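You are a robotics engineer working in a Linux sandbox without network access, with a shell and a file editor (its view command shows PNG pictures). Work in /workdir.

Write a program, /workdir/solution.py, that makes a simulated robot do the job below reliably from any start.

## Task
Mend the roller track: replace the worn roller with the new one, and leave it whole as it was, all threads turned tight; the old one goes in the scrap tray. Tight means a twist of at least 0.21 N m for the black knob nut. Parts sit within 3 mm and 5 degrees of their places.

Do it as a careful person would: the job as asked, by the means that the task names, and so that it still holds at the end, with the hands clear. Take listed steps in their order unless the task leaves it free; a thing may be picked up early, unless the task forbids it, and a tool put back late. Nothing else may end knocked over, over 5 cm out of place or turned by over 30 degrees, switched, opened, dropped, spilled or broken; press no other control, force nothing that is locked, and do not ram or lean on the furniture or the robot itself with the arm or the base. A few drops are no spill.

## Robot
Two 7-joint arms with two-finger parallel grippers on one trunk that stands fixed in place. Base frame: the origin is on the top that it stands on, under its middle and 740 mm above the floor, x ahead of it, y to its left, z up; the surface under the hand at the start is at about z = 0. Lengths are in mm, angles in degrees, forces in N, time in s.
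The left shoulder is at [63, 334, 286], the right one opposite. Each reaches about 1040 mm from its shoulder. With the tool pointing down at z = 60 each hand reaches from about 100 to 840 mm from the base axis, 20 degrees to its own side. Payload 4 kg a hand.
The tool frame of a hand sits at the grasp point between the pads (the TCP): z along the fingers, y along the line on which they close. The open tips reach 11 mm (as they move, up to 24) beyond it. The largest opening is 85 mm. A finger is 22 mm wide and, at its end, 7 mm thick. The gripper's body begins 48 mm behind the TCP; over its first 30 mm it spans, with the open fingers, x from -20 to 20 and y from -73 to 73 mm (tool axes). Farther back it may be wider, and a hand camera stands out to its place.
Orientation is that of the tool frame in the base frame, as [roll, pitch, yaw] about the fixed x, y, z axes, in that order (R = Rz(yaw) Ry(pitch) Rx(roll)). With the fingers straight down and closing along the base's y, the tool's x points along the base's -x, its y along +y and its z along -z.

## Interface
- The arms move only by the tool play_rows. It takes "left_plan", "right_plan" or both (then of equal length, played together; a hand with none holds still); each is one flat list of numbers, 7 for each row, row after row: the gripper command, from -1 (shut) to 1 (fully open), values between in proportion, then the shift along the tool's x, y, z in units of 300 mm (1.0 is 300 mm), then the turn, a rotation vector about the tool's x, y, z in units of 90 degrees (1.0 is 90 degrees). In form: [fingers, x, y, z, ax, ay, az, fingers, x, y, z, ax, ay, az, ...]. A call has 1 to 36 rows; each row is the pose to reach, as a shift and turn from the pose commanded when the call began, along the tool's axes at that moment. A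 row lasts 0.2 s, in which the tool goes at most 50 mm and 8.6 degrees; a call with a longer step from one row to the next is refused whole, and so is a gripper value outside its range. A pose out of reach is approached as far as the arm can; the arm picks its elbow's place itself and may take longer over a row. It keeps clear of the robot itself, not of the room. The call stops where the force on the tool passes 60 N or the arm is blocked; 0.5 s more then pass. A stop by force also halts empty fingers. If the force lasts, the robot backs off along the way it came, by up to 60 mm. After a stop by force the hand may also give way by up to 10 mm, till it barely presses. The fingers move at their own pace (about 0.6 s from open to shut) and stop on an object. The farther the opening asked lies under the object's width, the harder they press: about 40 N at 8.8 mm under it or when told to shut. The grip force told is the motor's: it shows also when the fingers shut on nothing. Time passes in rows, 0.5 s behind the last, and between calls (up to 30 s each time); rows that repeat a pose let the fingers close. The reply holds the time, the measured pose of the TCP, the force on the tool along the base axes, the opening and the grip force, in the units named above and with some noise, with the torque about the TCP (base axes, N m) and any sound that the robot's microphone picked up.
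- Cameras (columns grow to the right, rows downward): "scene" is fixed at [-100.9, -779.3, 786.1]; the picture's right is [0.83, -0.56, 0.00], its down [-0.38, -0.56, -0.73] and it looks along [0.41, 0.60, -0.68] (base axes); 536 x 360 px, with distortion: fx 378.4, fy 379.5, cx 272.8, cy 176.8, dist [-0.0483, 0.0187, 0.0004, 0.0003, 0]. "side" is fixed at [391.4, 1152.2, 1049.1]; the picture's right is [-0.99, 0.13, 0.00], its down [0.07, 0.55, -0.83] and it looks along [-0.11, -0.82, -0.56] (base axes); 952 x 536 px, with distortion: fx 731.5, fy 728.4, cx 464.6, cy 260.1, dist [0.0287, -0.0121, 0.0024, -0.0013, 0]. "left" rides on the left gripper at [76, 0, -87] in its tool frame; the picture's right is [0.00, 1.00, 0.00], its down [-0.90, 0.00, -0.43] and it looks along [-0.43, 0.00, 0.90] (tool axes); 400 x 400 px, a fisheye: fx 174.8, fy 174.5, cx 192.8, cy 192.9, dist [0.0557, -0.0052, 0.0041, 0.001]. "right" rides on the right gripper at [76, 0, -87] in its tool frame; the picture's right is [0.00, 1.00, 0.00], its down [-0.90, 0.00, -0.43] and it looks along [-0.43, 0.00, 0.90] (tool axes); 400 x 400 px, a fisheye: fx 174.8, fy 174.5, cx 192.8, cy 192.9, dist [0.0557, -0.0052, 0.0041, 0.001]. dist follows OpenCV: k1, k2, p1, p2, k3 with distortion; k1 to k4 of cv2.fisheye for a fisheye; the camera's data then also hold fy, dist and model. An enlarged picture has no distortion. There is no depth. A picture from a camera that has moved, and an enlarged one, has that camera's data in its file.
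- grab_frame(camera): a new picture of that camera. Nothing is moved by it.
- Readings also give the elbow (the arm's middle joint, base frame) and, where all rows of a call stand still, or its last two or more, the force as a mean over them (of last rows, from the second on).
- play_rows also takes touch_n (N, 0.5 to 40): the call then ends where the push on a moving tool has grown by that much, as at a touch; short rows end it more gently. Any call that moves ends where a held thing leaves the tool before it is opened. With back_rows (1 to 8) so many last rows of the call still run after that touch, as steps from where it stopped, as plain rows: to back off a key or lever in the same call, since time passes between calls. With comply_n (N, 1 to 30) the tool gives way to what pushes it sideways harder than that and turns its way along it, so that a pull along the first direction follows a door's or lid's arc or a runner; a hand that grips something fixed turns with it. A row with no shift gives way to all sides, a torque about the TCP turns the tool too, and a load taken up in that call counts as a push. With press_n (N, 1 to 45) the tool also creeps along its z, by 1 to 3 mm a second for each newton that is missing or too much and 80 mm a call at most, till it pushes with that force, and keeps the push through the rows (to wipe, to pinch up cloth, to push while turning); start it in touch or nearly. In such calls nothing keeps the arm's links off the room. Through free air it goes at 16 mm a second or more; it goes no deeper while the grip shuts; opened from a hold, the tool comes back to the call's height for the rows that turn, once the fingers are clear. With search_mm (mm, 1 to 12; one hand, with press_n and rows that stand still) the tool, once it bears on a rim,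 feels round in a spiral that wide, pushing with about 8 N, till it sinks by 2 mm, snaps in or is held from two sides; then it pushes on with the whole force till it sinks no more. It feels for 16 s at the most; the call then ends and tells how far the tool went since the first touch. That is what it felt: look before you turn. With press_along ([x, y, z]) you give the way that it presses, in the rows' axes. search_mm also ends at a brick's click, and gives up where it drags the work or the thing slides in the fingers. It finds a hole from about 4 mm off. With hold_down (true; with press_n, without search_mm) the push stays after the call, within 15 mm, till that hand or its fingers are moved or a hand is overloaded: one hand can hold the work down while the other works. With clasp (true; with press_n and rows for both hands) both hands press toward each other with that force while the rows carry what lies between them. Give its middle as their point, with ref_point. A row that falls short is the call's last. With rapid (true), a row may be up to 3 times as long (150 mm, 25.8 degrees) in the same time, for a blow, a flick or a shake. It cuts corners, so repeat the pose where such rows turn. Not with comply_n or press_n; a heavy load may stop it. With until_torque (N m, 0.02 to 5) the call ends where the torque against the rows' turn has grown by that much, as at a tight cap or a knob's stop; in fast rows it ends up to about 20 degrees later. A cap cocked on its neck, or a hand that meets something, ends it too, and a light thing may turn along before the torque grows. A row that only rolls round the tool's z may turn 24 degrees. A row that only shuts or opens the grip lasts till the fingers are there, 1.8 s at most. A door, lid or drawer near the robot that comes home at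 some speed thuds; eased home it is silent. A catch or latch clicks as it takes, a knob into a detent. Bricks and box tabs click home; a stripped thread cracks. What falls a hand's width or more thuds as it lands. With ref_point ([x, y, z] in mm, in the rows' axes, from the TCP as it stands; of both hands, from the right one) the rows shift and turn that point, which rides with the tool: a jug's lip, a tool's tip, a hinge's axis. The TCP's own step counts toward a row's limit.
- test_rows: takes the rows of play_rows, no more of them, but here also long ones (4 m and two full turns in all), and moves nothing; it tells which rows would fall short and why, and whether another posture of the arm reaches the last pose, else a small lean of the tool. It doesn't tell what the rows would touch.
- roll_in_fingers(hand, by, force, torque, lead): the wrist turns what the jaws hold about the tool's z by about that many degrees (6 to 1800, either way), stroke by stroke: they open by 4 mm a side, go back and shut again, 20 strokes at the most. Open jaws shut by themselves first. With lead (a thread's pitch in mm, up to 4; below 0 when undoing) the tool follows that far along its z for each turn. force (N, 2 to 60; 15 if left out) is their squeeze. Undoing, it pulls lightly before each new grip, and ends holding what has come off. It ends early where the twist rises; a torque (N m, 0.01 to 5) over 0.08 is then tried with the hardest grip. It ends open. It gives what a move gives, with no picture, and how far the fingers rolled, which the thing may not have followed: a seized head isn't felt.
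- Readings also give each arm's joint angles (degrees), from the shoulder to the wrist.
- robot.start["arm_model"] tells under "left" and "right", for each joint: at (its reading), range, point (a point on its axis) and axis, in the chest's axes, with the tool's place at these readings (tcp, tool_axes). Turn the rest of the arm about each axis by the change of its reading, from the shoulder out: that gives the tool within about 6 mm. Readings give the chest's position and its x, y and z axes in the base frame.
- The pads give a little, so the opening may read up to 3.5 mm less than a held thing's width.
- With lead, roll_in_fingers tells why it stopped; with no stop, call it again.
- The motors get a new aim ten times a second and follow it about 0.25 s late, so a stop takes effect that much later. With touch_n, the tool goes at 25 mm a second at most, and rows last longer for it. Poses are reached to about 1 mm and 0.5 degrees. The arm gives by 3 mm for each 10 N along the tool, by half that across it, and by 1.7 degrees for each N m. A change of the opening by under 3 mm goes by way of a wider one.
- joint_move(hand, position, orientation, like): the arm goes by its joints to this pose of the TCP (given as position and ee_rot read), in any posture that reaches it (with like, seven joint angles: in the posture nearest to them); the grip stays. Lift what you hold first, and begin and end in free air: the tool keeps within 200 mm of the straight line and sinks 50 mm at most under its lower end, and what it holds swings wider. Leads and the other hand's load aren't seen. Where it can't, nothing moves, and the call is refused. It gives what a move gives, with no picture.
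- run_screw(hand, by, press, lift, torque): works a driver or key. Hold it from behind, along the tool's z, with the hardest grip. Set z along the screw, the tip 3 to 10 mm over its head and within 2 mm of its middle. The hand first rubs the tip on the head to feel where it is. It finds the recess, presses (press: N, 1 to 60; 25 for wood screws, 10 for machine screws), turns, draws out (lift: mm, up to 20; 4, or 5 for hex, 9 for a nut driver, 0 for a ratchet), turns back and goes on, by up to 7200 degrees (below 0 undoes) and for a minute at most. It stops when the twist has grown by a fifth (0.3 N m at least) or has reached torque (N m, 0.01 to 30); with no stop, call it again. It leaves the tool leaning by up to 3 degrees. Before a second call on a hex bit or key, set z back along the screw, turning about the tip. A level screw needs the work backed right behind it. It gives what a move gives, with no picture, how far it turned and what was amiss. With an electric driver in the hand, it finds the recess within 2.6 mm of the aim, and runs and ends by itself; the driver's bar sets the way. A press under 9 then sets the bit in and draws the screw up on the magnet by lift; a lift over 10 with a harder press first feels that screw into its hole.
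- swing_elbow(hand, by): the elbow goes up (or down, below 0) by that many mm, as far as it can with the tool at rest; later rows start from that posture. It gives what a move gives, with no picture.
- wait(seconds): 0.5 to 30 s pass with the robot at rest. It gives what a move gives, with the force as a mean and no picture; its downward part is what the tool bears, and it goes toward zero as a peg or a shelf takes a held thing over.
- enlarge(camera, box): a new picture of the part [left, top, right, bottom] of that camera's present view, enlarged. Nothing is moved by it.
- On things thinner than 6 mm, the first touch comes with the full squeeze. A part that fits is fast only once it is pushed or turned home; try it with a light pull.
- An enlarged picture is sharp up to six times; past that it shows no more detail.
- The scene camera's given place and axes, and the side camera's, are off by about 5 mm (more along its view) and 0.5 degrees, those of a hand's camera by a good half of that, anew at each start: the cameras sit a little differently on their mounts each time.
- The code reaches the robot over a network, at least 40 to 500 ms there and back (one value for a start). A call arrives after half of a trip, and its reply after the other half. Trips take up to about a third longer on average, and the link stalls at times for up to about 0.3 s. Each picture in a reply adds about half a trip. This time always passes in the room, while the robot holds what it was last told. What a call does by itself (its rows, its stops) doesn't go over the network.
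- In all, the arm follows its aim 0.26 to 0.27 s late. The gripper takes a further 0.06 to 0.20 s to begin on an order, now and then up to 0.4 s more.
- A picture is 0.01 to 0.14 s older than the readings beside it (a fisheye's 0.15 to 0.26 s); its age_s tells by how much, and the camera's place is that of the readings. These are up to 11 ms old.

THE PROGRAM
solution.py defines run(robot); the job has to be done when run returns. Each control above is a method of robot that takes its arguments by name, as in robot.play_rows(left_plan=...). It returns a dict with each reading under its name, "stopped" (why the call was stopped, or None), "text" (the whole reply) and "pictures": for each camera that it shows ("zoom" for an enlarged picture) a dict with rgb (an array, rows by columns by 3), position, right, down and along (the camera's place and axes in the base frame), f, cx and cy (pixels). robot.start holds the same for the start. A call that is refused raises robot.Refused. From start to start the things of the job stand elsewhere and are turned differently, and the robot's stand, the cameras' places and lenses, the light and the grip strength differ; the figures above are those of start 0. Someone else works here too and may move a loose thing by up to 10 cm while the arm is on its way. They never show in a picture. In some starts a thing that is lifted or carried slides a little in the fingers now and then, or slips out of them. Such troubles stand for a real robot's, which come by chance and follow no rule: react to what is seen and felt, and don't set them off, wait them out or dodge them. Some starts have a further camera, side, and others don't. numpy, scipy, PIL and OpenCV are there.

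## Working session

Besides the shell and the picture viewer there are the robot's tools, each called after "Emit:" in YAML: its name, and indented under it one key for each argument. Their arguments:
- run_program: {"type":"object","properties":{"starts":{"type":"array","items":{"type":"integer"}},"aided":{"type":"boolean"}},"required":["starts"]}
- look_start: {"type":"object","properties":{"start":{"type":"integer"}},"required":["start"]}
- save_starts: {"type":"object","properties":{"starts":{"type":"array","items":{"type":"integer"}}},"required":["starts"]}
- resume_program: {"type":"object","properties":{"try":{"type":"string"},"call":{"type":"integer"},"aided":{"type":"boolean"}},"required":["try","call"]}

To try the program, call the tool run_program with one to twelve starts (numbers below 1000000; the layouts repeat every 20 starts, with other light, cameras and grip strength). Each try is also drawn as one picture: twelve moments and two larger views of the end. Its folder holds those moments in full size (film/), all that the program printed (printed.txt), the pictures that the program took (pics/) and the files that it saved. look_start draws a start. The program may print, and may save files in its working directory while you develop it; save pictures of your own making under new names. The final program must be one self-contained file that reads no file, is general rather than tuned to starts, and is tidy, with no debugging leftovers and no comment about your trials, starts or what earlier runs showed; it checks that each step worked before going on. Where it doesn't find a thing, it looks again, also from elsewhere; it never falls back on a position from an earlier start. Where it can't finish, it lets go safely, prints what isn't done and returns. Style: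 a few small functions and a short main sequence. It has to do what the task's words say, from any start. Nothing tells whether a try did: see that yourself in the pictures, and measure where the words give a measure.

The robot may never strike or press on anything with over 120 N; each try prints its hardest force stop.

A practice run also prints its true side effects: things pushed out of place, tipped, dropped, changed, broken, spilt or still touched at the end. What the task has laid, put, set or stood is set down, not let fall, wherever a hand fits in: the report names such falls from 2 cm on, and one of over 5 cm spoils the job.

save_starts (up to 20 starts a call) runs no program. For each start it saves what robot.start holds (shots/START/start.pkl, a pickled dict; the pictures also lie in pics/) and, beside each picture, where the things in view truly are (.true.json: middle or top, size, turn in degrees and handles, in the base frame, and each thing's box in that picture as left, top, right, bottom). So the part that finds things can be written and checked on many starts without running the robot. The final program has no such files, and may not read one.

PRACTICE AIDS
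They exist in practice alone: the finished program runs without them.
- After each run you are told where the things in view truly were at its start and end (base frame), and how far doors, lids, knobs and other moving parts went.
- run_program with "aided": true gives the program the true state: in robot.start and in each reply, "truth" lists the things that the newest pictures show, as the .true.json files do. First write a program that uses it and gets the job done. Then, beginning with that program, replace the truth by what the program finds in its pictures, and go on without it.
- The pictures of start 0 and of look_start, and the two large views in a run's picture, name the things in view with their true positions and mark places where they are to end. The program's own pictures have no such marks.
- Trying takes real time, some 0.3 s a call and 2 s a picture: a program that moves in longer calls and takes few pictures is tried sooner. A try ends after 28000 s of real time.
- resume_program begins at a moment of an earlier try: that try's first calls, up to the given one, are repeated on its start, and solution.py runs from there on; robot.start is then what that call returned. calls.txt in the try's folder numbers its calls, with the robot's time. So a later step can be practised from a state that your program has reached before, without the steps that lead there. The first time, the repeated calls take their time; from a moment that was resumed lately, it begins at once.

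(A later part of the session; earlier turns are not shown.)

```bash
cd /workdir/dev; cat base.py; echo ------; cat ev.py; echo ------; cat vv.py; echo -----; cat mock.py; echo -----; cat t1.py; echo ----; cat rm.py; echo; echo ----; cat cal.py; ls ../runs
```

```text
import numpy as np, cv2, pickle
from scipy.spatial.transform import Rotation as Rot

def rz(a): return Rot.from_euler('z',a,degrees=True).as_matrix()
def ry(a): return Rot.from_euler('y',a,degrees=True).as_matrix()
def frame(h,lean=0.0):
    "camera side toward heading h; lean>0 puts the wrist toward the camera side"
    return rz(h)@ry(lean)@np.diag([1.,-1,-1])

class Arm:
    def __init__(s, robot, name):
        s.robot, s.name = robot, name
        s.r = robot.start
        s.grip = 1.0 if s.r[name+'_grasp_force']<10 and s.gap>80 else (-1.0 if s.r[name+'_grasp_force']>10 else s.gap/42.5-1)
        s.sync()
    def sync(s): s.cp,s.cR=s.p,s.R
    @property
    def p(s): return np.array(s.r[s.name+'_position'],float)
    @property
    def R(s): return Rot.from_euler('xyz',s.r[s.name+'_ee_rot'],degrees=True).as_matrix()
    @property
    def gap(s): return s.r[s.name+'_finger_gap']
    @property
    def F(s): return np.array(s.r[s.name+'_contact_force'])
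    @property
    def T(s): return np.array(s.r[s.name+'_ft_torque'])
    def show(s,tag=''):
        r=s.r;n=s.name
        print(tag,'t',r['time_s'],r[n+'_position'],r[n+'_ee_rot'],'F',r[n+'_contact_force'],'T',r[n+'_ft_torque'],'gap',r[n+'_finger_gap'],r[n+'_grasp_force'],'J',[round(j) for j in r[n+'_joint angles']],r.get('stopped') or '',r.get('sound') or '')
    def play(s, rows, **kw):
        s.r = s.robot.play_rows(**{s.name+'_plan':[float(v) for r in rows for v in r]}, **kw)
        if s.r['stopped'] or 'press_n' in kw or 'comply_n' in kw: s.sync()
        else:
            r=np.array(rows[-1],float); s.cp=s.cp+s.cR@r[1:4]*300; s.cR=s.cR@Rot.from_rotvec(r[4:7]*90,degrees=True).as_matrix()
        s.grip=rows[-1][0]
        return s.r
    def row(s,p,R,g=None):
        return [s.grip if g is None else g,*(s.cR.T@(np.array(p,float)-s.cp)/300),*(Rot.from_matrix(s.cR.T@R).as_rotvec(degrees=True)/90)]
    def rows(s,p,R,step=40,rstep=8):
        r=np.array(s.row(p,R)[1:])
        n=int(max(1,np.ceil(np.linalg.norm(r[:3])*300/step),np.ceil(np.linalg.norm(r[3:])*90/rstep)))
        return [[s.grip,*(r*k/n)] for k in range(1,n+1)]
    def move(s,p,R=None,step=40,hold=0,**kw):
        R=s.cR if R is None else R
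        while True:
            rows=s.rows(p,R,step)
            last=len(rows)+hold<=36
            s.play(rows+[rows[-1]]*hold if last else rows[:30],**kw)
            if last or s.r['stopped']: return s.r
    def fingers(s,gap,n=1):
        s.grip=float(np.clip(gap/42.5-1,-1,1))
        return s.play([[s.grip,0,0,0,0,0,0]]*n)
    def wait(s,t=0.5):
        s.r=s.robot.wait(seconds=t)
def save(name,pic):
    cv2.imwrite(name+'.png',pic['rgb'][:,:,::-1]); pickle.dump(pic,open(name+'.pkl','wb'))
def fish(d,k):
    r=np.hypot(d[0],d[1]); th=np.arctan2(r,d[2])
    t=th*(1+k[0]*th**2+k[1]*th**4+k[2]*th**6+k[3]*th**8)
    return t*d[0]/r,t*d[1]/r
def zoom(A,P,h,name,show='knob'):
    pic=A.robot.start['pictures'].get(A.name) or dict(dist=[0.0557,-0.0052,0.0041,0.001],f=174.8,fy=174.5,cx=192.8,cy=192.9)
    d=A.R.T@(np.array(P,float)-A.p)-[76,0,-87]
    d=np.array([[0,1,0],[-.9023,0,-.4311],[-.4311,0,.9023]])@d
    a,b=fish(d,pic['dist']); u,v=pic['cx']+pic['f']*a,pic['cy']+pic['fy']*b
    r=A.robot.enlarge(camera=A.name,box=[int(u-h),int(v-h),int(u+h),int(v+h)])
    save(name,r['pictures']['zoom'])
    print(name,[ (t['name'],t.get('centre'),t['yaw'],t.get('tilt')) for t in r.get('truth',[]) if show in t['name']])
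def roll(g,a0,a1,dz=0,step=23.5):
    n=int(np.ceil(abs(a1-a0)/step))
    return [[g,0,0,dz/300,0,0,(a0+(a1-a0)*k/n)/90] for k in range(1,n+1)]
def G(gap): return gap/42.5-1
import re
def test(A,poses):
    rows=[A.row(p,R) for p,R in poses]
    t=A.robot.test_rows(**{A.name+'_plan':[float(v) for r in rows for v in r]})['text']
    m=re.search(r'short: row ([\d, ]+)',t)
    return ([int(v)-1 for v in m.group(1).replace(',',' ').split()] if m else []),t
def undo(L,K,h=-90,S=280):
    L.grip=G(38)
    L.move([K[0],K[1],130],frame(h)); 
    L.move([K[0],K[1],88],hold=1)
    L.play(roll(G(38),0,S/2)); L.show('pre')
    rows=[[-1,0,0,0,0,0,0]]+roll(-1,0,-S)+[[-1,0,0,-5/300,0,0,-S/90]]*2
    L.play(rows); L.show('first')
    for i in range(10):
        d=5-S/360
        rows=[[-1,0,0,d/300,0,0,0],[G(38),0,0,d/300,0,0,0]]+roll(G(38),0,S,d)+[[-1,0,0,d/300,0,0,S/90]]+roll(-1,S,0,d)+[[-1,0,0,(d-5)/300,0,0,0]]*2
        L.play(rows)
        if L.cp[2]-L.p[2]<1.5: break
    L.show(f'undo {i}')
    L.move(L.cp+[0,0,20],step=10)
    L.play(roll(-1,0,S/2)); L.show('mid')
def things(A,name):
    r=A.robot.grab_frame(camera=A.name)
    return [(t['name'],t.get('centre'),t['yaw'],t.get('tilt')) for t in r['truth'] if name in t['name']]
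def fine(A,p,R=None,tol=0.35,n=4):
    R=A.cR if R is None else R
    p=np.array(p,float)
    A.move(p,R,hold=1)
    for i in range(n):
        e=p-A.p; a=Rot.from_matrix(R@A.R.T).as_rotvec(degrees=True)
        print('   fine',e.round(1),a.round(2))
        if np.abs(e).max()<tol and np.abs(a).max()<0.25: break
        A.sync(); A.move(p,R,hold=1)
    A.cp,A.cR=p,R
------
# evaluates single-view fits from logs of a run: ev.py run kind
import sys,re,glob; from vv import *
from multiprocessing import Pool
run=int(sys.argv[1]); key=sys.argv[2]
K={'knob':('black knob nut',KNOB),'roller':('roller',ROLLER),'worn':('worn roller',WORN),'rail':('guide rail',RAIL)}
name,kind=K[key]
jobs=[]
for f in sorted(glob.glob(f'/workdir/runs/{run:03d}_start*/printed.txt')):
    s=f.split('start')[1].split('/')[0]
    for l in open(f):
        m=re.search(r'fit v(\d+) (.*) guess \[(.*?)\] -> \[(.*?)\] sup ([\d.]+) \(.TRUE., \[(.*?)\], (.*?), (.*?)\)',l)
        if m and m[2]==name and int(m[1])>10: jobs.append((f'{run}:{s}:{int(m[1])}',[float(x) for x in m[3].split()],[float(x) for x in m[6].split(',')],float(m[7]),float(m[8])))
def job(j):
    spec,g,t,yaw,tilt=j; d=load(spec); v=View(d['pic'],d['corr'],d['gap']); rng=np.random.default_rng(int(spec.split(':')[2]))
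    held=d['gap']<33; G=frame(g[:3],*g[3:])
    G[2,3]=t[2]+rng.normal()*0.6 if held else t[2]; G=G@frame((rng.uniform(-4,4),0 if held else rng.uniform(-4,4),0))
    sp=(3,0.5,2,0,3,0.5) if held else (10,10,0.5,0,0.3,10)
    if kind is KNOB and held: sp=(2,2,2,0,0,0)
    P,_,sup=fit([v],kind,G,sp)
    e=P[:3,:3].T@(P[:3,3]-t)*(1 if P[:3,0]@d['tool'][:3,0]>0 else np.array([-1,-1,1]))
    if kind is KNOB: e=(d['tool']@frame(roll=180))[:3,:3].T@(P[:3,3]-t)
    ye=(yaw_of(P)-yaw+(90 if key in('roller','worn') else 0)+90)%180-90
    return spec,('air' if t[2]>72 else 'grip') if held else ('seat' if t[2]>30 else 'table'),e,ye,np.degrees(np.arcsin(P[2,0])),tilt,sup
np.set_printoptions(precision=1,suppress=True)
with Pool(8) as p: R=p.map(job,jobs)
for grp in ('table','seat','grip','air'):
    r=[x for x in R if x[1]==grp]
    if not r: continue
    E=np.array([[*x[2],x[3],x[6]] for x in r]); ok=(abs(E[:,:3]).max(1)<5)
    print(grp,len(r),'mean',E[ok].mean(0).round(2).tolist(),'sd',E[ok].std(0).round(2).tolist(),'minsup %.2f'%E[ok,4].min())
    for x in r:
        if abs(x[2]).max()>2 or x[6]<0.55: print('   ',x[0],x[2],'yaw %.1f pitch %.1f/%.0f sup %.2f'%x[3:])
------
# vv.py out ncols run:start:n ...   -> montage of pickled views with truth overlay
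import sys,pickle,numpy as np,cv2
sys.path.insert(0,'/workdir/dev')
ns={}
for f in ('a_geometry','b_vision'): exec(open(f'/workdir/dev/src/{f}.py').read(),ns)
globals().update(ns)
def load(spec):
    r,s,n=spec.split(':'); return pickle.load(open(f'/workdir/runs/{int(r):03d}_start{s}/v{int(n):03d}.pkl','rb'))
if __name__=='__main__':
    out,nc=sys.argv[1],int(sys.argv[2]); ims=[]
    for spec in sys.argv[3:]:
        d=load(spec); im=cv2.resize(d['pic']['rgb'][...,::-1].copy(),None,fx=1.5,fy=1.5,interpolation=cv2.INTER_CUBIC)
        cv2.putText(im,spec,(5,20),0,0.6,(0,255,255),1); ims.append(im)
    while len(ims)%nc: ims.append(ims[0]*0)
    cv2.imwrite(out,np.vstack([np.hstack(ims[i:i+nc]) for i in range(0,len(ims),nc)]))
-----
"""A crude kinematic stand-in for the robot: only for catching Python errors and looking at plans."""
import sys,os,importlib.util,itertools; sys.path.insert(0,'/workdir/dev')
import numpy as np,cv2
from cam import load; from tr import truth
spec=importlib.util.spec_from_file_location('sol','/workdir/solution.py'); S=importlib.util.module_from_spec(spec); sys.modules['sol']=S; spec.loader.exec_module(S)
from scipy.spatial.transform import Rotation as Rot
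class Refused(Exception): pass
class Mock:
    Refused=Refused
    def __init__(s,k):
        s.start=d=load(k); s.t=0; s.calls=0
        s.P={n:S.frame(d[n+'_position'],*d[n+'_ee_rot'][::-1]) for n in ('left','right')}
        s.cmd=dict(s.P); s.gap={'left':85,'right':85}; s.held=None; s.tz=0
        s.mount={n:S.inverse(s.P[n])@S.View(d['pictures'][n]).pose for n in s.P}
        T=truth(k); s.obj=[]; c=np.mean([t['centre'] for t in T if t['name']=='black knob nut'],0); s.c=c
        add=lambda name,solid,col,pose,w=0:s.obj.append(dict(name=name,solid=solid,col=col,pose=pose,w=w,turn=0))
        add('frame',S.box(320,154,20),(120,120,125),S.frame((c[0],c[1],10),-90))
        for y in (-68,68):
            add('wall',S.box(320,18,20),(150,150,150),S.frame((c[0]+y,c[1],36),-90))
            add('rail',S.RAIL.solids[0],(190,160,50),S.frame((c[0]+y,c[1],54),-90),18)
            add('knob',S.KNOB.solids[0],(45,45,48),S.frame((c[0]+y,c[1],69.5),-90),27); s.obj[-1]['home']=s.obj[-1]['pose']
        for y in S.SLOTS: add('roller',S.ROLLER.solids[0],(80,72,66) if y==-75 else (50,85,175),S.frame((c[0],c[1]+y,36)),28)
        for t in T:
            if t['name']=='roller' and t['centre'][2]<32:
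                add('roller',S.ROLLER.solids[0],(50,85,175),S.frame(t['centre'],t['yaw']+90),28); add('rest',S.box(160,60,8),(170,170,175),S.frame((*t['centre'][:2],4),t['yaw']+90))
            if t['name']=='leaflet': add('leaflet',np.array([(x,y,z) for x in(-210,210) for y,z in((-96,0),(96,0),(96,265))],float),(220,220,215),S.frame((*t['centre'][:2],0),t['yaw']))
        tr=[t for t in T if t['name']=='scrap tray'] or [dict(centre=(c[0]+10,c[1]-300),yaw=-90)]
        add('tray',S.box(180,110,4),(170,50,50),S.frame((*tr[0]['centre'][:2],33),tr[0]['yaw']+90)); s.obj[-1]['low']=1
    def read(s,stopped=None):
        r=dict(stopped=stopped,text='',time_s=s.t); s.calls+=1
        for n in s.P:
            r.update({n+'_position':s.P[n][:3,3].tolist(),n+'_ee_rot':Rot.from_matrix(s.P[n][:3,:3]).as_euler('xyz',degrees=True).tolist(),n+'_finger_gap':s.gap[n],n+'_contact_force':[0,0,0],n+'_ft_torque':[0,0,s.tz]})
        return r
    def wait(s,seconds): s.t+=seconds+.3; return s.read()
    def joint_move(s,hand,position,orientation,like): s.P[hand]=s.cmd[hand]=S.frame(position,*orientation[::-1]); s.t+=8; return s.read()
    def test_rows(s,**k): assert len(list(k.values())[0])<=36*7; return dict(text='every row is in reach')
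    def play_rows(s,left_plan=None,right_plan=None,touch_n=None,until_torque=None,press_n=None,**k):
        n='left' if left_plan else 'right'; rows=np.reshape(left_plan or right_plan,(-1,7)); assert len(rows)<=36
        base=s.cmd[n]; last=np.eye(4); s.t+=.8
        for r in rows:
            M=S.motion(np.r_[r[1:4]*300,r[4:]*90]); d=S.vector_of(S.inverse(last)@M); last=M; s.t+=.2
            roll=np.abs(d[:5]).max()<1e-2
            if np.linalg.norm(d[:3])>50 or np.linalg.norm(d[3:])>(24 if roll else 8.6): raise Refused(str(d))
            new=base@M; dyaw=S.wrap(S.yaw_of(new)-S.yaw_of(s.cmd[n])); s.cmd[n]=s.P[n]=new; g=(r[0]+1)*42.5
            if g>30: 
                if s.held and s.held['name']=='knob' and S.distance(s.held['pose'],s.held['home'])<14 and s.held['turn']>=2100: s.held['turn']=2099; s.held['pose']=S.raised(s.held['home'],6)
                s.held=None; s.gap[n]=g; s.tz=0
            elif not s.held:
                tip=S.apply(new,(0,0,19)); o=[o for o in s.obj if o['w'] and (abs(S.apply(S.inverse(o['pose']),tip))<np.ptp(o['solid'],axis=0)/2+4).all()]
                if o: s.held=o[0]; s.rel=S.inverse(new)@o[0]['pose']
                s.gap[n]=o[0]['w'] if o else 0
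            h=s.held
            if h and h['name']=='knob' and h['turn']<2100:
                h['turn']+=dyaw; h['pose']=S.raised(h['home'],h['turn']/360); s.tz=max(0,-h['turn']*.01) if dyaw<=0 else 0
                s.P[n]=S.raised(new,(h['pose']-new@s.rel)[2,3]*.8)
                if until_torque and s.tz>until_torque: s.cmd[n]=s.P[n]; return s.read('torque')
            elif h: h['pose']=new@s.rel
        return s.read()
    def grab_frame(s,camera):
        cam=s.P[camera]@s.mount[camera]; pic=dict(s.start['pictures'][camera],position=cam[:3,3],right=cam[:3,0],down=cam[:3,1],along=cam[:3,2]); v=S.View(pic)
        im=np.zeros((400,400,3),np.uint8); im[:]=(75,120,148)
        for o in sorted(s.obj,key=lambda o:0 if o.get('low') else o['pose'][2,3]):
            pts,_=S.outline(v,S.Kind([o['solid']],None),o['pose']); px,_=v.project(S.apply(o['pose'],pts))
            cv2.fillPoly(im,[(px*16).astype(np.int32)],o['col'],cv2.LINE_AA,4)
        pic['rgb']=im; s.t+=.5; return dict(pictures={camera:pic})
if __name__=='__main__':
    os.makedirs('/tmp/mock',exist_ok=True); os.chdir('/tmp/mock')
    for k in sys.argv[1:]:
        m=Mock(int(k)); print('=====',k); S._S['n']=0; S.run(m); print('time',m.t,'calls',m.calls)
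-----
import sys,time,pickle; sys.path.insert(0,'dev')
exec(open('dev/src/a_geometry.py').read()+open('dev/src/b_vision.py').read())
from cam import load; from tr import truth
np.set_printoptions(precision=1,suppress=True,linewidth=200)
def pp(p): return np.r_[p[:3,3],Rotation.from_matrix(p[:3,:3]).as_euler('ZYX',degrees=True)]
if __name__=='__main__':
  for s in range(20):
    d=load(s); T=truth(s); c=np.mean([t['centre'] for t in T if t['name']=='black knob nut'],0)
    V={k:View(p) for k,p in d['pictures'].items()}
    t=time.time(); C=candidates([V[k] for k in ('left','right','scene')],TRACK,58); t=time.time()-t
    o=[]
    if C:
        g=C[0].copy(); g[2,3]=54
        p,_,sup=fit([V['right']],TRACK,g,(10,10,0,0,0,5)); o=[pp(p)[[0,1,3]],round(sup,2)]
    print(s,c[:2],[pp(x)[[0,1,3]] for x in C[:3]],o,'%.2f'%t)
----
import sys; from vv import *
exec(open('/workdir/dev/src/c_room.py').read(),globals())
from tr import truth
ims=[]
for spec in sys.argv[1:]:
    r,s,ns_=spec.split(':'); ds=[load(f'{r}:{s}:{n}') for n in ns_.split(',')]
    d0=load(f'{r}:{s}:1'); c=np.mean([t['centre'] for t in d0['truth'] if t['name']=='guide rail' and 'centre' in t],0)
    views=[View(d['pic'],d['corr'],d['gap']) for d in ds]
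    room=Room(views,frame(c,-90))
    rgb=np.zeros(GRID.shape[:2]+(3,));w=np.zeros(GRID.shape[:2])
    for v in views:
        a,seen=v.from_above(0); rgb+=a*seen[...,None]; w+=seen
    rgb/=np.maximum(w,1)[...,None]
    t=cv2.applyColorMap(np.clip((room.top+50)*1.2,0,255).astype(np.uint8),cv2.COLORMAP_JET)
    ims.append(np.hstack([rgb[::-1,::-1,::-1].astype(np.uint8),t[::-1,::-1]]))
cv2.imwrite('/tmp/m1.png',cv2.resize(np.vstack(ims),None,fx=1.3,fy=1.3))

----
import sys,glob; from vv import *
np.set_printoptions(precision=2,suppress=True,linewidth=200)
run=int(sys.argv[1])
for f in sorted(glob.glob(f'/workdir/runs/{run:03d}_start*/v004.pkl')):
    s=f.split('start')[1].split('/')[0]
    ds=[load(f'{run}:{s}:{n}') for n in (1,2,3,4)]
    c=np.mean([t['centre'] for t in ds[0]['truth'] if t['name']=='guide rail' and 'centre' in t],0)
    views=[View(d['pic'],np.eye(4),d['gap']) for d in ds]
    P,corr,sup=fit(views,TRACK,frame(c+(4,-5,0),-88),(20,20,0.3,0,0,5),(4,4,4,.4,.4,.4))
    print(s,(P[:3,3]-c),'%.2f'%(yaw_of(P)+90),vector_of(corr),'old',vector_of(load(f'{run}:{s}:5')['corr']),'%.2f'%sup)
002_start0
003_start0
004_start0
005_start0
006_start0
007_start0
008_start14
008_start9
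009_start9
010_start0
011_start0
012_start0
013_start1
013_start10
013_start11
013_start12
013_start14
013_start15
013_start2
013_start4
013_start5
013_start7
014_start0
014_start14
014_start9
015_start0
015_start1
015_start12
015_start13
015_start14
015_start18
015_start19
015_start2
015_start3
015_start4
015_start7
015_start9
016_start2
017_start1
```

View /workdir/start0/pics/000_side.png

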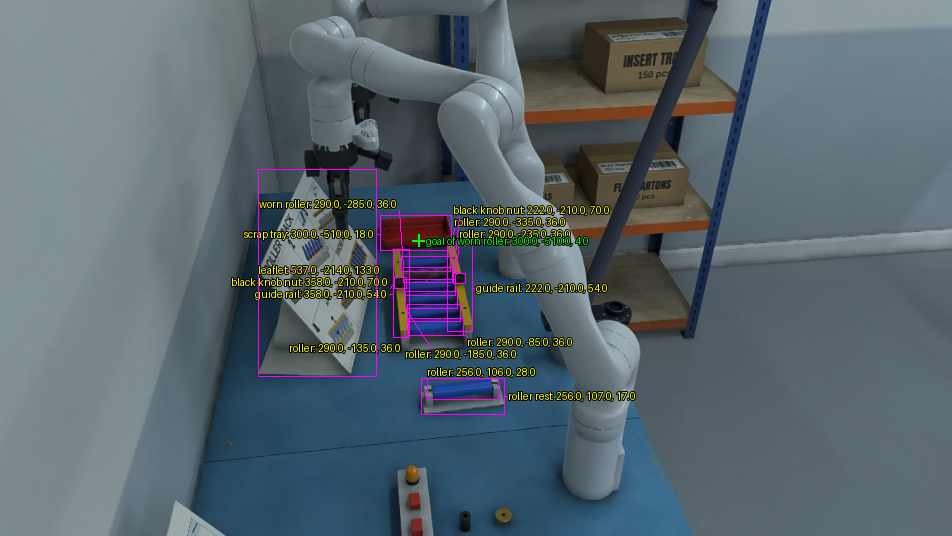

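View /workdir/start0/pics/000_scene.png

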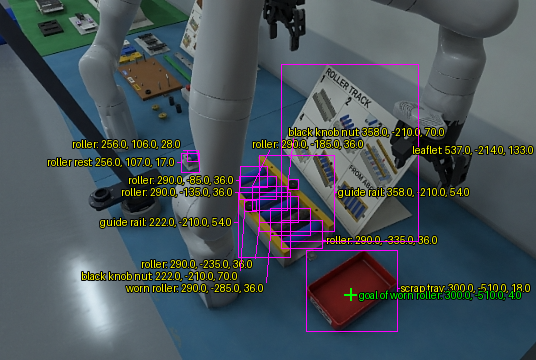

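```bash
cd /workdir/dev; sed -i 's/sp=(3,0.5,2,0,3,0.5) if held/sp=eval(sys.argv[3]) if held/; s/Pool(8)/Pool(2)/' ev.py; for sp in "(3,0.5,2,0,3,0.5)" "(8,0.5,2,0,5,0.5)" "(15,0.5,3,0,6,0.5)"; do echo "== $sp"; OMP_NUM_THREADS=1 python3 ev.py 15 rail "$sp"; done
```

```text
== (3,0.5,2,0,3,0.5)
table 13 mean [0.04, 0.08, -0.03, 0.02, 1.0] sd [0.41, 0.37, 0.1, 0.24, 0.01] minsup 0.95
    15:0:44 [-64.2   0.1   0.1] yaw -0.1 pitch -0.0/0 sup 0.10
seat 17 mean [-0.12, 0.12, 0.07, -0.03, 0.89] sd [0.37, 0.4, 0.14, 0.23, 0.11] minsup 0.67
grip 36 mean [-0.2, -0.03, 0.44, -0.0, 0.76] sd [1.06, 0.42, 0.47, 0.2, 0.16] minsup 0.50
    15:0:38 [-0.7 -0.7  1. ] yaw -0.3 pitch -0.0/0 sup 0.50
    15:0:45 [-87.1   0.2   0.6] yaw 0.0 pitch -0.2/0 sup 0.00
    15:1:36 [ 0.2  0.1 -0. ] yaw 0.5 pitch 0.4/0 sup 0.50
    15:14:18 [ 0.5 -0.5 -0.5] yaw -0.1 pitch 0.4/0 sup 0.54
    15:18:36 [ 1.4  0.2 -0.3] yaw 0.1 pitch -0.4/0 sup 0.50
    15:18:42 [ 0.2 -0.5  0.3] yaw 0.0 pitch -0.2/0 sup 0.50
    15:4:36 [-1.4 -0.8 -0.2] yaw -0.3 pitch 0.8/0 sup 0.50
    15:4:50 [-6.  -0.3 -0.1] yaw -0.2 pitch -0.3/0 sup 0.71
    15:4:52 [-4.8 -0.   0.1] yaw -0.2 pitch -0.1/0 sup 0.71
air 34 mean [-0.06, 0.09, 0.1, -0.01, 0.62] sd [0.73, 0.36, 0.47, 0.23, 0.16] minsup 0.50
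    15:0:30 [-0.3 -0.3  0.6] yaw -0.2 pitch -0.2/0 sup 0.50
    15:0:39 [ 0.6 -0.6  0.2] yaw -0.3 pitch 0.3/0 sup 0.50
    15:0:46 [-79.2  -0.2  -1.8] yaw 0.1 pitch 2.0/16 sup 0.00
    15:0:47 [-87.7   0.3  -1. ] yaw -0.4 pitch 1.5/9 sup 0.00
    15:1:28 [ 1.2 -0.5 -0.6] yaw 0.4 pitch 0.6/0 sup 0.50
    15:1:37 [0.9 0.3 0.6] yaw 0.5 pitch -0.1/0 sup 0.50
    15:12:28 [-1.2 -0.4 -0.2] yaw -0.2 pitch -0.9/0 sup 0.50
    15:12:37 [-1.1 -0.   0.9] yaw -0.2 pitch -0.1/0 sup 0.50
    15:13:28 [ 0.3  0.6 -0.2] yaw -0.0 pitch -0.6/0 sup 0.50
    15:18:19 [ 0.   0.2 -0. ] yaw 0.0 pitch 0.1/0 sup 0.50
    15:18:28 [-0.2  0.3 -0.2] yaw 0.0 pitch -0.5/0 sup 0.50
    15:18:37 [ 1.1 -0.2  0.5] yaw -0.2 pitch 0.5/0 sup 0.50
    15:18:43 [0.9 0.  0.3] yaw 0.1 pitch -0.3/0 sup 0.50
    15:2:19 [-1.1 -0.5  0.1] yaw 0.2 pitch 0.2/0 sup 0.50
    15:4:28 [ 0.2  0.1 -0.7] yaw -0.3 pitch 0.5/0 sup 0.50
    15:4:37 [ 0.3 -0.5  0.6] yaw -0.3 pitch 0.1/0 sup 0.50
    15:4:47 [-6.   0.2 -0. ] yaw -0.3 pitch -0.1/0 sup 0.71
    15:4:53 [-5.7  0.6  0.1] yaw -0.2 pitch -0.1/0 sup 0.71
    15:7:19 [-0.4  0.7  0.2] yaw 0.0 pitch 0.2/0 sup 0.50
    15:7:41 [-0.8  0.7  0.1] yaw 0.4 pitch -0.6/0 sup 0.50
    15:9:28 [ 0.4  0.  -0.4] yaw -0.1 pitch 0.4/0 sup 0.50
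    15:9:37 [-0.1  0.4  1. ] yaw 0.0 pitch -0.0/0 sup 0.50
== (8,0.5,2,0,5,0.5)
table 13 mean [0.04, 0.08, -0.03, 0.02, 1.0] sd [0.41, 0.37, 0.1, 0.24, 0.01] minsup 0.95
    15:0:44 [-64.2   0.1   0.1] yaw -0.1 pitch -0.0/0 sup 0.10
seat 17 mean [-0.12, 0.12, 0.07, -0.03, 0.89] sd [0.37, 0.4, 0.14, 0.23, 0.11] minsup 0.67
grip 36 mean [-0.19, -0.03, 0.42, -0.01, 0.76] sd [0.82, 0.42, 0.48, 0.2, 0.16] minsup 0.50
    15:0:38 [-0.7 -0.7  1. ] yaw -0.3 pitch -0.0/0 sup 0.50
    15:0:45 [-87.3   0.2   0.7] yaw -0.0 pitch -0.2/0 sup 0.00
    15:1:36 [ 0.2  0.1 -0.1] yaw 0.5 pitch 0.5/0 sup 0.50
    15:14:18 [ 0.6 -0.5 -0.5] yaw -0.1 pitch 0.4/0 sup 0.54
    15:18:36 [ 1.3  0.2 -0.3] yaw 0.1 pitch -0.4/0 sup 0.50
    15:18:42 [-0.5 -0.5  0.3] yaw -0.0 pitch -0.1/0 sup 0.50
    15:4:36 [-1.4 -0.8 -0.3] yaw -0.3 pitch 0.9/0 sup 0.50
    15:4:50 [-2.1 -0.3  0.1] yaw -0.2 pitch -0.1/0 sup 0.81
air 34 mean [-0.26, 0.11, 0.1, -0.02, 0.66] sd [0.97, 0.36, 0.47, 0.24, 0.18] minsup 0.50
    15:0:30 [-0.3 -0.3  0.7] yaw -0.2 pitch -0.3/0 sup 0.50
    15:0:39 [-0.5 -0.6  0.2] yaw -0.3 pitch 0.2/0 sup 0.50
    15:0:46 [-76.9  -0.2  -3.7] yaw 0.2 pitch 3.7/16 sup 0.00
    15:0:47 [-86.3   0.3  -1.9] yaw -0.4 pitch 2.2/9 sup 0.00
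    15:1:28 [ 1.2 -0.5 -0.6] yaw 0.4 pitch 0.7/0 sup 0.50
    15:1:37 [-0.   0.4  0.6] yaw 0.5 pitch -0.2/0 sup 0.50
    15:12:28 [-1.1 -0.4 -0.3] yaw -0.2 pitch -1.0/0 sup 0.50
    15:12:37 [-1.2 -0.   0.9] yaw -0.2 pitch -0.1/0 sup 0.50
    15:18:19 [ 0.1  0.2 -0.1] yaw 0.0 pitch 0.1/0 sup 0.50
    15:18:28 [-0.2  0.3 -0.3] yaw 0.0 pitch -0.5/0 sup 0.50
    15:18:37 [ 1.1 -0.2  0.6] yaw -0.2 pitch 0.5/0 sup 0.50
    15:18:43 [0.8 0.  0.4] yaw 0.1 pitch -0.3/0 sup 0.50
    15:2:19 [-1.  -0.5 -0. ] yaw 0.2 pitch 0.2/0 sup 0.50
    15:4:28 [-0.8  0.1 -0.7] yaw -0.3 pitch 0.6/0 sup 0.50
    15:4:37 [-0.6 -0.5  0.6] yaw -0.3 pitch 0.2/0 sup 0.50
    15:4:53 [-4.2  0.6  0.2] yaw -0.2 pitch -0.0/0 sup 0.71
    15:7:19 [0.4 0.7 0.1] yaw 0.1 pitch 0.2/0 sup 0.50
    15:7:41 [-0.8  0.7  0. ] yaw 0.4 pitch -0.7/0 sup 0.50
    15:9:28 [ 0.3 -0.  -0.3] yaw -0.1 pitch 0.4/0 sup 0.50
    15:9:37 [-0.2  0.4  1.1] yaw 0.0 pitch 0.0/0 sup 0.50
== (15,0.5,3,0,6,0.5)
table 13 mean [0.04, 0.08, -0.03, 0.02, 1.0] sd [0.41, 0.37, 0.1, 0.24, 0.01] minsup 0.95
    15:0:44 [-64.2   0.1   0.1] yaw -0.1 pitch -0.0/0 sup 0.10
seat 17 mean [-0.12, 0.12, 0.07, -0.03, 0.89] sd [0.37, 0.4, 0.14, 0.23, 0.11] minsup 0.67
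grip 36 mean [-0.18, -0.03, 0.61, -0.01, 0.76] sd [0.7, 0.41, 0.53, 0.2, 0.16] minsup 0.50
    15:0:38 [-0.7 -0.7  1.1] yaw -0.3 pitch -0.0/0 sup 0.50
    15:0:45 [-87.6   0.2   0.8] yaw 0.0 pitch -0.1/0 sup 0.00
    15:1:36 [0.2 0.1 0.2] yaw 0.5 pitch 0.3/0 sup 0.50
    15:14:18 [ 0.6 -0.5 -0.5] yaw -0.1 pitch 0.4/0 sup 0.54
    15:14:27 [0.9 0.2 2.1] yaw 0.2 pitch -1.0/0 sup 0.87
    15:18:36 [0.4 0.2 0. ] yaw 0.1 pitch -0.4/0 sup 0.50
    15:18:42 [-0.5 -0.5  0.4] yaw -0.0 pitch 0.0/0 sup 0.50
    15:4:36 [-1.4 -0.8 -0.1] yaw -0.3 pitch 0.7/0 sup 0.50
air 34 mean [-0.22, 0.11, 0.22, -0.02, 0.66] sd [0.62, 0.36, 0.49, 0.24, 0.19] minsup 0.50
    15:0:30 [-0.3 -0.3  0.5] yaw -0.2 pitch -0.2/0 sup 0.50
    15:0:39 [-0.5 -0.6  0.4] yaw -0.3 pitch 0.2/0 sup 0.50
    15:0:46 [-68.   -0.1  -4.3] yaw 0.1 pitch 7.1/16 sup 0.00
    15:0:47 [-79.6   0.3  -1.1] yaw -0.5 pitch 3.8/9 sup 0.00
    15:1:28 [ 0.2 -0.5 -0.3] yaw 0.3 pitch 0.5/0 sup 0.50
    15:1:37 [-0.1  0.4  0.7] yaw 0.5 pitch -0.3/0 sup 0.50
    15:12:28 [-1.1 -0.4 -0.1] yaw -0.2 pitch -0.9/0 sup 0.50
    15:12:37 [-1.2 -0.   1.1] yaw -0.2 pitch -0.0/0 sup 0.50
    15:18:19 [ 0.1  0.2 -0.1] yaw 0.0 pitch 0.1/0 sup 0.50
    15:18:28 [-0.2  0.3  0. ] yaw 0.0 pitch -0.4/0 sup 0.50
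    15:18:37 [ 1.1 -0.2  0.6] yaw -0.2 pitch 0.5/0 sup 0.50
    15:18:43 [-0.1  0.1  0.6] yaw 0.1 pitch -0.2/0 sup 0.50
    15:2:19 [-1.  -0.5  0.1] yaw 0.2 pitch 0.2/0 sup 0.50
    15:4:28 [-0.8  0.1 -0.6] yaw -0.3 pitch 0.6/0 sup 0.50
    15:4:37 [-0.6 -0.6  0.7] yaw -0.3 pitch 0.1/0 sup 0.50
    15:7:19 [0.4 0.7 0.3] yaw 0.1 pitch 0.2/0 sup 0.50
    15:7:41 [-0.9  0.7  0.5] yaw 0.4 pitch -0.5/0 sup 0.50
    15:9:28 [-0.5 -0.   0.1] yaw -0.1 pitch 0.2/0 sup 0.50
    15:9:37 [-1.   0.4  1.5] yaw 0.0 pitch -0.2/0 sup 0.50
```

```bash
cd /workdir/dev; cat ov.py; python3 vv.py /tmp/m1.png 3 15:0:30 15:0:38 15:4:50 15:18:42 15:9:28 15:14:27
```

```text
# ov.py out ncols name spec...  zoomed crop around the named thing nearest the tool, with true outline
import sys; from vv import *
K={'knob':('black knob nut',KNOB),'roller':('roller',ROLLER),'worn':('worn roller',WORN),'rail':('guide rail',RAIL)}
def true_pose(d,key):
    T=[t for t in d['truth'] if t['name']==K[key][0] and 'centre' in t]
    t=min(T,key=lambda t:np.linalg.norm((t['centre']-d['tool'][:3,3])[:2]))
    return frame(t['centre'],t['yaw']+(90 if key in('roller','worn') else 0)),t
if __name__=='__main__':
    out,nc,key=sys.argv[1],int(sys.argv[2]),sys.argv[3]; ims=[]
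    for spec in sys.argv[4:]:
        d=load(spec); v=View(d['pic'],d['corr'],d['gap']); P,t=true_pose(d,key)
        px=v.project(apply(P,outline(v,K[key][1],P)[0]))[0]
        c=(px.min(0)+px.max(0))/2; h=max(np.ptp(px,axis=0).max()*0.65,25); s=500/(2*h)
        M=np.array([[s,0,250-s*c[0]],[0,s,250-s*c[1]]])
        im=cv2.warpAffine(d['pic']['rgb'][...,::-1].copy(),M,(500,500),flags=cv2.INTER_CUBIC)
        for p in px: cv2.circle(im,tuple(np.round(M@np.r_[p,1]).astype(int).tolist()),1,(0,255,0),-1)
        cv2.putText(im,spec,(5,20),0,0.6,(0,255,255),1); ims.append(im)
    while len(ims)%nc: ims.append(ims[0]*0)
    cv2.imwrite(out,np.vstack([np.hstack(ims[i:i+nc]) for i in range(0,len(ims),nc)]))
```

View /tmp/m1.png

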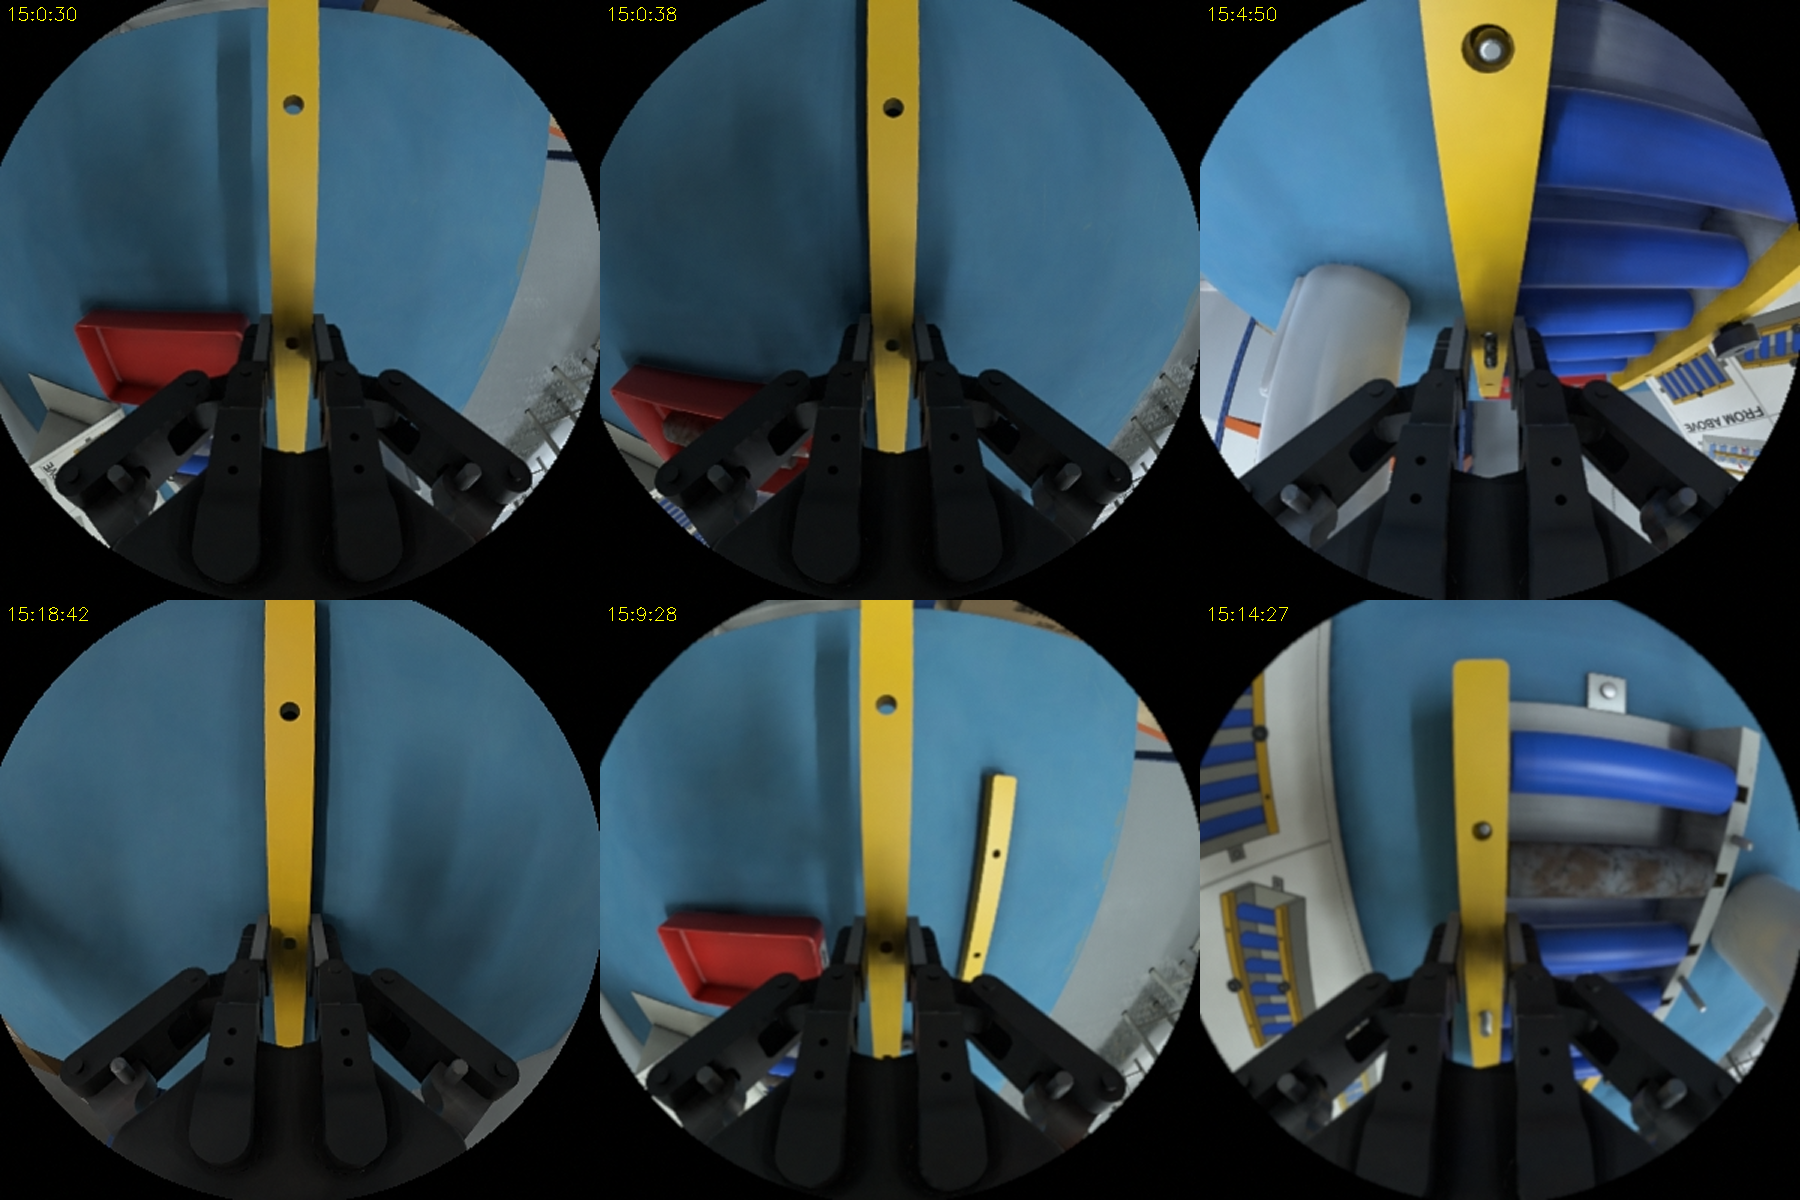

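```bash
cd /workdir/dev; for h in 7.0 7.4 7.8; do sed -i "s/^HOLE = .*/HOLE = $h/" src/b_vision.py; echo "== $h"; OMP_NUM_THREADS=1 python3 ev.py 15 rail "(12,0.5,2,0,5,0.5)"; OMP_NUM_THREADS=1 python3 ev.py 15 knob "(12,0.5,2,0,5,0.5)" | grep -v '^   ';  done
```

```text
== 7.0
table 13 mean [0.04, 0.08, -0.03, 0.02, 1.0] sd [0.45, 0.37, 0.1, 0.24, 0.0] minsup 1.00
    15:0:44 [-64.4   0.1   0.1] yaw -0.1 pitch -0.0/0 sup 0.10
seat 17 mean [-0.11, 0.12, 0.08, -0.02, 0.94] sd [0.43, 0.4, 0.15, 0.23, 0.06] minsup 0.81
grip 36 mean [-0.14, -0.04, 0.41, -0.0, 0.94] sd [0.66, 0.42, 0.48, 0.21, 0.08] minsup 0.65
    15:0:45 [-87.5   0.2   0.8] yaw -0.0 pitch -0.2/0 sup 0.00
air 34 mean [-0.03, 0.11, 0.1, -0.03, 0.92] sd [0.84, 0.36, 0.48, 0.23, 0.1] minsup 0.65
    15:0:46 [-74.7  -0.1  -3.9] yaw 0.1 pitch 4.0/16 sup 0.00
    15:0:47 [-84.1   0.3  -1.8] yaw -0.4 pitch 2.2/9 sup 0.00
    15:4:43 [ 3.5 -0.   0.8] yaw -0.2 pitch 0.2/0 sup 0.76
table 10 mean [0.09, 0.26, -0.04, 20.12, 0.97] sd [0.56, 0.28, 0.05, 50.82, 0.07] minsup 0.78
air 31 mean [-0.35, 0.13, -0.47, 19.2, 0.72] sd [0.98, 0.52, 0.95, 51.81, 0.18] minsup 0.46
== 7.4
table 13 mean [0.02, 0.08, -0.02, 0.02, 1.0] sd [0.47, 0.37, 0.09, 0.24, 0.0] minsup 1.00
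    15:0:44 [-64.6   0.1   0.1] yaw -0.1 pitch -0.0/0 sup 0.10
seat 17 mean [-0.16, 0.12, 0.07, -0.02, 0.95] sd [0.45, 0.4, 0.13, 0.23, 0.06] minsup 0.81
grip 36 mean [-0.07, -0.04, 0.43, -0.0, 0.96] sd [0.58, 0.42, 0.47, 0.21, 0.08] minsup 0.62
    15:0:45 [-87.5   0.2   0.8] yaw -0.0 pitch -0.2/0 sup 0.00
air 34 mean [0.02, 0.11, 0.1, -0.02, 0.95] sd [0.84, 0.36, 0.48, 0.23, 0.09] minsup 0.65
    15:0:46 [-74.7  -0.1  -3.9] yaw 0.1 pitch 4.0/16 sup 0.00
    15:0:47 [-84.3   0.3  -1.8] yaw -0.4 pitch 2.2/9 sup 0.00
    15:4:43 [ 3.6 -0.   0.8] yaw -0.2 pitch 0.3/0 sup 0.76
table 10 mean [0.05, 0.29, -0.05, 20.12, 0.97] sd [0.55, 0.28, 0.06, 50.82, 0.07] minsup 0.78
air 31 mean [-0.4, 0.15, -0.57, 19.2, 0.71] sd [1.01, 0.54, 0.95, 51.81, 0.17] minsup 0.46
== 7.8
table 13 mean [-0.0, 0.08, -0.01, 0.02, 1.0] sd [0.48, 0.37, 0.09, 0.24, 0.0] minsup 1.00
    15:0:44 [-64.8   0.1   0.1] yaw -0.1 pitch -0.0/0 sup 0.10
seat 17 mean [-0.22, 0.11, 0.07, -0.02, 0.95] sd [0.45, 0.4, 0.09, 0.23, 0.06] minsup 0.81
grip 36 mean [-0.08, -0.04, 0.38, -0.0, 0.94] sd [0.6, 0.42, 0.49, 0.2, 0.1] minsup 0.57
    15:0:45 [-87.5   0.2   0.8] yaw -0.0 pitch -0.2/0 sup 0.00
air 34 mean [0.05, 0.11, 0.07, -0.02, 0.95] sd [0.85, 0.36, 0.49, 0.23, 0.09] minsup 0.65
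    15:0:46 [-74.7  -0.1  -3.9] yaw 0.1 pitch 4.0/16 sup 0.00
    15:0:47 [-84.3   0.3  -1.8] yaw -0.4 pitch 2.2/9 sup 0.00
    15:4:43 [ 3.9 -0.   0.9] yaw -0.2 pitch 0.3/0 sup 0.76
table 10 mean [0.01, 0.3, -0.05, 20.12, 0.96] sd [0.59, 0.29, 0.07, 50.82, 0.07] minsup 0.78
air 31 mean [-0.43, 0.14, -0.62, 19.2, 0.68] sd [1.05, 0.55, 0.94, 51.81, 0.17] minsup 0.41
```

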